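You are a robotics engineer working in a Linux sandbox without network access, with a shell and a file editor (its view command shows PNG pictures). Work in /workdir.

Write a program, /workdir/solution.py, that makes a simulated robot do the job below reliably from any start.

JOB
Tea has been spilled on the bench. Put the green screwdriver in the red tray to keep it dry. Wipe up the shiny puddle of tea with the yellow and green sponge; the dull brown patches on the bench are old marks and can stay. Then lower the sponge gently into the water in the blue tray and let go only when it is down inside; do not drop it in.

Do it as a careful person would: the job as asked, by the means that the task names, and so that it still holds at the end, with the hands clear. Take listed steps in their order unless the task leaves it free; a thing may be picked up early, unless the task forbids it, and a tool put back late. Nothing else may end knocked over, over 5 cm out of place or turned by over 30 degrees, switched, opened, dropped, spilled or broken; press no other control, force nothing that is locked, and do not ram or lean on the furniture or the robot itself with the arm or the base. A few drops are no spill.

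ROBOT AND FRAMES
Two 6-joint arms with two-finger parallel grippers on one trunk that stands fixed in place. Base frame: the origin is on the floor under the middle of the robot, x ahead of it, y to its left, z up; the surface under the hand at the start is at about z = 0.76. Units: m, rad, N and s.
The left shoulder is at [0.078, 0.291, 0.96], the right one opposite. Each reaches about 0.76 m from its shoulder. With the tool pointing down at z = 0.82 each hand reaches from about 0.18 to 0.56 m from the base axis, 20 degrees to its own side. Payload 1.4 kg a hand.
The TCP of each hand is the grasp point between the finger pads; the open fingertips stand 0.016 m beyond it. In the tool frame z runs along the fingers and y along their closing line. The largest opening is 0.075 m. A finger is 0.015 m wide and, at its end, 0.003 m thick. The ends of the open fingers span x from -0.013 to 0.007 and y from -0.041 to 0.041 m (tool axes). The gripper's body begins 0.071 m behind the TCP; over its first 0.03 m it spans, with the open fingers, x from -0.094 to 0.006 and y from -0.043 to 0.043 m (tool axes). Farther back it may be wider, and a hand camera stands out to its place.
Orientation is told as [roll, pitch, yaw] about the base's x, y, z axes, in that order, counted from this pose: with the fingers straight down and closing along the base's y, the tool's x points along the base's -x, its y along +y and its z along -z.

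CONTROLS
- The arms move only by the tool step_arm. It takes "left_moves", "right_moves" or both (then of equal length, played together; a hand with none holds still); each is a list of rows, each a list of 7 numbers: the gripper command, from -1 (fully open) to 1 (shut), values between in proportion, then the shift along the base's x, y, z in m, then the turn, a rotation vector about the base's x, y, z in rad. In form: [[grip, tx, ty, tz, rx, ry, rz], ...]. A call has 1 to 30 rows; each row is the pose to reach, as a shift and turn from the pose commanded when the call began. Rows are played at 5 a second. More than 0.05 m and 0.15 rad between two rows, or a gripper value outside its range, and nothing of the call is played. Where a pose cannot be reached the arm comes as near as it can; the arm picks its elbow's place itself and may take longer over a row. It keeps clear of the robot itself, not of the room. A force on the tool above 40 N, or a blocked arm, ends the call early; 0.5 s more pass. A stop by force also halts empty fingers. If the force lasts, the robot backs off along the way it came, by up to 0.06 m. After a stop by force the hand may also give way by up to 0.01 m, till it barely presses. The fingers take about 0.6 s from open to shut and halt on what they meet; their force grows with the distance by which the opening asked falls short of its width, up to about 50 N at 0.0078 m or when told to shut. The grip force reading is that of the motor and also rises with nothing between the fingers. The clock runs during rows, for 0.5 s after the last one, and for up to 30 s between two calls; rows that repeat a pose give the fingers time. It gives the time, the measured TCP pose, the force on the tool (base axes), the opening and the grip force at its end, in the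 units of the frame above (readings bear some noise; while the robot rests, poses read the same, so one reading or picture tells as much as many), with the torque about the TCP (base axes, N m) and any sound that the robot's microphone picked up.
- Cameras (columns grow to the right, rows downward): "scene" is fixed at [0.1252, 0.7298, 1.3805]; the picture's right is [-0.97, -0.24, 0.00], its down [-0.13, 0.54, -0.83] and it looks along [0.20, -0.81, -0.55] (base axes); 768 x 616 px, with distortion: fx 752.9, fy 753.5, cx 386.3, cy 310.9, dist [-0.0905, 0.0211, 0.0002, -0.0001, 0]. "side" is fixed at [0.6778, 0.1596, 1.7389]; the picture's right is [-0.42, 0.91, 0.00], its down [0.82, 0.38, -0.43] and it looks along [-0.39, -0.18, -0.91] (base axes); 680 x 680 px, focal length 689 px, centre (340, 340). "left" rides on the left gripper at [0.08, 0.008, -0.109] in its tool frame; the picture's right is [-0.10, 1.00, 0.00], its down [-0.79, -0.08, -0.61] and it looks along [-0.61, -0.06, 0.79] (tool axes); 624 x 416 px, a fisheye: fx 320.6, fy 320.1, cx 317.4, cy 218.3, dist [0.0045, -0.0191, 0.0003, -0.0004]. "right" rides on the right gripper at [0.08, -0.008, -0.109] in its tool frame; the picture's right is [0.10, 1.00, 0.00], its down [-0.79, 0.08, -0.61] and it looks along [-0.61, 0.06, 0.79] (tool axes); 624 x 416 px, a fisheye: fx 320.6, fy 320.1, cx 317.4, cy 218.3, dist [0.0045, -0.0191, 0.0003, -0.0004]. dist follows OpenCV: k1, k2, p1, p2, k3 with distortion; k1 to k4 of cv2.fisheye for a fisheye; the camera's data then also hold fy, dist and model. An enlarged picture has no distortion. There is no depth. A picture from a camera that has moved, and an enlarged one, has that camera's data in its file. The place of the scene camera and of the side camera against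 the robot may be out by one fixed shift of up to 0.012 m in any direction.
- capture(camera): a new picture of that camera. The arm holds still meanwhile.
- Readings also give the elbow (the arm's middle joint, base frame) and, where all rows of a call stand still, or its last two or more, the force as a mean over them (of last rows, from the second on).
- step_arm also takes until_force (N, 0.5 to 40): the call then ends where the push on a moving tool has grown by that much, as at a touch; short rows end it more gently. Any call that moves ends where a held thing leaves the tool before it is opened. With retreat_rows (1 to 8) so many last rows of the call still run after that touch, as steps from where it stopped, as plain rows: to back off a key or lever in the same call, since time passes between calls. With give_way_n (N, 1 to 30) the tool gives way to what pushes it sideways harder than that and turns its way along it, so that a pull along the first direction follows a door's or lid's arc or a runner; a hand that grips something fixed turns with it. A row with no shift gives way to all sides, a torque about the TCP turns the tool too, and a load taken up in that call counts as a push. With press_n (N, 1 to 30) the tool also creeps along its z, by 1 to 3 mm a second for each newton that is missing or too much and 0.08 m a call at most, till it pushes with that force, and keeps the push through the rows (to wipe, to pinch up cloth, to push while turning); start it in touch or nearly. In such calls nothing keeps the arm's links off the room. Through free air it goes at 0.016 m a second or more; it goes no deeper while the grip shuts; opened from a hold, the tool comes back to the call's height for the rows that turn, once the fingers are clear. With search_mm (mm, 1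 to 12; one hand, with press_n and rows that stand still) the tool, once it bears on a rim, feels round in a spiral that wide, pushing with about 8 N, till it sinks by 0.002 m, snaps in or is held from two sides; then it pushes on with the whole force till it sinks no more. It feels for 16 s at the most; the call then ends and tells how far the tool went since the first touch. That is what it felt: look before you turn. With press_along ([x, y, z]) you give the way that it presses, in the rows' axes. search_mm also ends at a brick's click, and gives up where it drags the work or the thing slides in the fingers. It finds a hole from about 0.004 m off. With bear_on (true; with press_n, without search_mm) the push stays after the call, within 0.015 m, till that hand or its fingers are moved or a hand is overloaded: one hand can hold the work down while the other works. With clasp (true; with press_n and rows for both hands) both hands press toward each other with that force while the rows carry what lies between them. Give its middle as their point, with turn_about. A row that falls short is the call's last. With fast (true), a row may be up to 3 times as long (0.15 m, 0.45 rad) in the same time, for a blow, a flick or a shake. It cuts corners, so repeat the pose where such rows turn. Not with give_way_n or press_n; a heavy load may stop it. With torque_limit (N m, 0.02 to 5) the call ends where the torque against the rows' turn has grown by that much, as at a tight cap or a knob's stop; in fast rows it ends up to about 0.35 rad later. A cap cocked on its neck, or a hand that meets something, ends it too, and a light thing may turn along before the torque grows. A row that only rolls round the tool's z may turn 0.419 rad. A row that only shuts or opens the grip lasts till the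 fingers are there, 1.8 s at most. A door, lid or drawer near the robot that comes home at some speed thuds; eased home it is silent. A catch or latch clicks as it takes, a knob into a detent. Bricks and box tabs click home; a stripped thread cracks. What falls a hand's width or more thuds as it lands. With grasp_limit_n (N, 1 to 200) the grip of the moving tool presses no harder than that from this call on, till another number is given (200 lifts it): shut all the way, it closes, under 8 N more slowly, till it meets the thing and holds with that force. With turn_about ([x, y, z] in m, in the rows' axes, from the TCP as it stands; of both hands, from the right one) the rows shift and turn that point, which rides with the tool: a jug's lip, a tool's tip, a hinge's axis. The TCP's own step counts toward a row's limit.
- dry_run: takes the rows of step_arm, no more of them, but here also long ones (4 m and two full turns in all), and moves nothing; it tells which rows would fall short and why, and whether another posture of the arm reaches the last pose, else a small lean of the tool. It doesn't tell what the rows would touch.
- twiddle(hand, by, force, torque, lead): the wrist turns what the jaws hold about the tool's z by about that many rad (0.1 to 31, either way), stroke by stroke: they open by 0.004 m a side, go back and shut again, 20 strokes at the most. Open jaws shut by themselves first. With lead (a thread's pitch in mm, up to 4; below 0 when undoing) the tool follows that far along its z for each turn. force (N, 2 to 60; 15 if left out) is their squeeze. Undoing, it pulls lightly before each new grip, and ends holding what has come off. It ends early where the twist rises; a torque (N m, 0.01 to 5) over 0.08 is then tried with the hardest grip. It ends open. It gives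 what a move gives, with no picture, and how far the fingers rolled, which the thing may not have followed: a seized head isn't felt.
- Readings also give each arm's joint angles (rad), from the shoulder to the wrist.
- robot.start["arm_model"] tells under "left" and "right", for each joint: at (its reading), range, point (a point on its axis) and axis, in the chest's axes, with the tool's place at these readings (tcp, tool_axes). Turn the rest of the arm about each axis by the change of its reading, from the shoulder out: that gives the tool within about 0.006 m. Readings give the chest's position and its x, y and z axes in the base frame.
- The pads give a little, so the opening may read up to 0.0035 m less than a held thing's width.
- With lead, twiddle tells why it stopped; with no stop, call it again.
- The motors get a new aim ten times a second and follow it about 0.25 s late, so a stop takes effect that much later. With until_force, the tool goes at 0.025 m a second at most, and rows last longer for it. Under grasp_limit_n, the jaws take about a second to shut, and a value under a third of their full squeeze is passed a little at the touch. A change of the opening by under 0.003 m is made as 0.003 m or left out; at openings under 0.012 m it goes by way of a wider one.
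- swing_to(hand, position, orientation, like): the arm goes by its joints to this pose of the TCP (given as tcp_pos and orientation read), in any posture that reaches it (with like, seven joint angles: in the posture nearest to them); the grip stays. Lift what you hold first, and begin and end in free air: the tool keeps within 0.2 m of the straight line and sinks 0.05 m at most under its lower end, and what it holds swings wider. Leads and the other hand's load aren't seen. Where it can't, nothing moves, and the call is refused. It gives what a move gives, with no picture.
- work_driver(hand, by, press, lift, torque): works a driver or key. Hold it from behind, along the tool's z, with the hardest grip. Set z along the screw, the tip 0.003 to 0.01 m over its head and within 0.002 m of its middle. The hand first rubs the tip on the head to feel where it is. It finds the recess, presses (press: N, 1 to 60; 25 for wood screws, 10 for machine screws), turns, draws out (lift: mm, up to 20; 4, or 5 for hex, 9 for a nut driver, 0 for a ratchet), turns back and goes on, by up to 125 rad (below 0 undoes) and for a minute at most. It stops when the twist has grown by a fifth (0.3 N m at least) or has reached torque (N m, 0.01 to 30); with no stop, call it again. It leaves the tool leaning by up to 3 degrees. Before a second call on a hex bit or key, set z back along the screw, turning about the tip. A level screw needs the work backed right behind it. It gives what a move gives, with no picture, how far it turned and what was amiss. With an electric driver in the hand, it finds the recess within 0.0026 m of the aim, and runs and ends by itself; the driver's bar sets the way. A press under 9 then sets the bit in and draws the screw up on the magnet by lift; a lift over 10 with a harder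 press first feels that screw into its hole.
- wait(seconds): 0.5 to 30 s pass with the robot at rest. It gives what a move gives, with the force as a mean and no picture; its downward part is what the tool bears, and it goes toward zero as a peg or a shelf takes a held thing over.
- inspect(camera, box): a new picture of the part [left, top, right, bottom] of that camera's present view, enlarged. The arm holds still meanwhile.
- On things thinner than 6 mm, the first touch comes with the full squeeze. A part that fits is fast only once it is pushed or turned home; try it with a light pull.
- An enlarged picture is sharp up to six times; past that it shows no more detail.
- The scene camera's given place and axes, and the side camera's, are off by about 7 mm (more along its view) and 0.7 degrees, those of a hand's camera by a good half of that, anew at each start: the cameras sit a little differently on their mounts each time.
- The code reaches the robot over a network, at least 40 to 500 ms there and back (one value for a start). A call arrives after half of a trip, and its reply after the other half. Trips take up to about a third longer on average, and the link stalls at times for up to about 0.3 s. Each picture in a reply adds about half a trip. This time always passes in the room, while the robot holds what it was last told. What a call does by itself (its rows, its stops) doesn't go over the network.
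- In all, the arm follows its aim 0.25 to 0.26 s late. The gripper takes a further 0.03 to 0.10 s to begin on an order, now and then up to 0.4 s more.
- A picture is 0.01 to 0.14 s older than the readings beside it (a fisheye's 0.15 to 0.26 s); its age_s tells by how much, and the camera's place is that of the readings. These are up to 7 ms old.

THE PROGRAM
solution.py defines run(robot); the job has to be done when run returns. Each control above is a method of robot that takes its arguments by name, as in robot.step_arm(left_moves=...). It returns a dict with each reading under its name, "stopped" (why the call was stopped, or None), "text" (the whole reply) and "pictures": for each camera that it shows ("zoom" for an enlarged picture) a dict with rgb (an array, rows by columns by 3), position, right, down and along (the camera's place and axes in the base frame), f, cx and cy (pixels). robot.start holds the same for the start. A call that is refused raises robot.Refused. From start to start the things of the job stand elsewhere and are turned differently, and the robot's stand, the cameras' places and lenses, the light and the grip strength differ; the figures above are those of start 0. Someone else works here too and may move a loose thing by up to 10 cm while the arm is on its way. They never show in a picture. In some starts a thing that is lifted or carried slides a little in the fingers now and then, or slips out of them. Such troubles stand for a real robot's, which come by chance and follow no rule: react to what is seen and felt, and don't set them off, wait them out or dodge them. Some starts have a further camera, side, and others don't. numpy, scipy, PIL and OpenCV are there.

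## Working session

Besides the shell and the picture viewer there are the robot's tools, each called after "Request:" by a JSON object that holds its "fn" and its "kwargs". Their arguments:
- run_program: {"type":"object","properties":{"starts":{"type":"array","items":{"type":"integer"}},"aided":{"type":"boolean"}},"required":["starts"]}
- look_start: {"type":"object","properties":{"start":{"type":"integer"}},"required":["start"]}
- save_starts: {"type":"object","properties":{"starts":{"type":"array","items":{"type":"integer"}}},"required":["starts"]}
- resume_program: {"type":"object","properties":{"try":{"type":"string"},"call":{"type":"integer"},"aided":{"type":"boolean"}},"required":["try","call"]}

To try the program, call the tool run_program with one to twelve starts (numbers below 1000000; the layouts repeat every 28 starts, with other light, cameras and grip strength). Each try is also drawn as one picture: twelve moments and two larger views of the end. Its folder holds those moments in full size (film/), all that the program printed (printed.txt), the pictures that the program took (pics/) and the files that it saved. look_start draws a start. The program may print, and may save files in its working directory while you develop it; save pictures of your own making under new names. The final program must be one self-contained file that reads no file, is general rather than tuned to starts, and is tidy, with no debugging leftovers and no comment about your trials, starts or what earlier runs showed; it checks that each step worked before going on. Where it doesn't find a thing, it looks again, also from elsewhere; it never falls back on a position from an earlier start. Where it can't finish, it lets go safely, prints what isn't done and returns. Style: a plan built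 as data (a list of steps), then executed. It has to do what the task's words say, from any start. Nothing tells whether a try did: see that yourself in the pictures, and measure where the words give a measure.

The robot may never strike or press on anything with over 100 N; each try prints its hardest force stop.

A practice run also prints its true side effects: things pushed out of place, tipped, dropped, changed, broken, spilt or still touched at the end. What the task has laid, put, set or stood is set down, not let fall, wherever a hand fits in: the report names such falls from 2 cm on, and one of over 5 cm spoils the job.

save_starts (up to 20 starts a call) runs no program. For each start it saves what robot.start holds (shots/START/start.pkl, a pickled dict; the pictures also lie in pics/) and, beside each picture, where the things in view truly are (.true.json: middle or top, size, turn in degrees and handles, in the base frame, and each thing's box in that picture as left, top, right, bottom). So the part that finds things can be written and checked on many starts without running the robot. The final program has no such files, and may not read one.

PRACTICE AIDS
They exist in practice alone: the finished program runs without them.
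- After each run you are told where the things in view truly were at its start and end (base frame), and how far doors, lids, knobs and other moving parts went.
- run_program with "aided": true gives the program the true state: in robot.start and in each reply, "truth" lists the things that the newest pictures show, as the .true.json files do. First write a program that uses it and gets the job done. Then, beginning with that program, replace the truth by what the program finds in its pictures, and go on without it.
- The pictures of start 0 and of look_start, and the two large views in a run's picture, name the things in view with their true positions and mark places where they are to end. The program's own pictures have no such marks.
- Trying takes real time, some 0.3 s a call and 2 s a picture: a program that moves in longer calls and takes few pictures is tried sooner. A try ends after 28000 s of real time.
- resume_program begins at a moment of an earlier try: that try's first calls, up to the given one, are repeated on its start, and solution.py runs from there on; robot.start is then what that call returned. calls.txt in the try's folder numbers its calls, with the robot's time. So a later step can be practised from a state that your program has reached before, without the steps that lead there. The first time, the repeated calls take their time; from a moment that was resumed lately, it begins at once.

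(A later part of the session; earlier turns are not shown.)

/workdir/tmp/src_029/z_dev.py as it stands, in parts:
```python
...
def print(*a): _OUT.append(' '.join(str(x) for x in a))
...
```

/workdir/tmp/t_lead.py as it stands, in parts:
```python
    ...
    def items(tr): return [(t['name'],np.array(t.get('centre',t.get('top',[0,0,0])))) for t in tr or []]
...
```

```bash
cd /workdir && for r in runs/033_*; do echo "$r: $(grep -c '^Done' $r/printed.txt) done, $(grep -c '^Not done' $r/printed.txt) not done, setbacks: $(grep '^Setback' $r/printed.txt | tr '\n' ';')"; done; python3 - <<'E'
import numpy as np
s={177:((.64,-.01),(.641,-.011)),178:((.59,-.01),(.596,-.008)),179:((.54,-.01),(.543,-.009)),180:((.54,-.01),(.542,-.009)),181:((.64,-.01),(.64,-.011)),182:((.621,-.069),(.625,-.069)),183:((.558,-.001),(.561,0)),184:((.537,.051),(.541,.053)),185:((.54,-.01),(.541,-.007)),186:((.59,-.01),(.595,-.01))}
print({k:round(1000*float(np.hypot(*np.subtract(*v))),1) for k,v in s.items()})
E
```

```text
runs/033_start177: 6 done, 0 not done, setbacks: 
runs/033_start178: 6 done, 0 not done, setbacks: 
runs/033_start179: 6 done, 0 not done, setbacks: 
runs/033_start180: 6 done, 0 not done, setbacks: Setback: the screwdriver has moved;
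runs/033_start181: 6 done, 0 not done, setbacks: 
runs/033_start182: 6 done, 0 not done, setbacks: 
runs/033_start183: 6 done, 0 not done, setbacks: Setback: the screwdriver has moved;
runs/033_start184: 6 done, 0 not done, setbacks: 
runs/033_start185: 6 done, 0 not done, setbacks: 
runs/033_start186: 6 done, 0 not done, setbacks: 
{177: 1.4, 178: 6.3, 179: 3.2, 180: 2.2, 181: 1.0, 182: 4.0, 183: 3.2, 184: 4.5, 185: 3.2, 186: 5.0}
```

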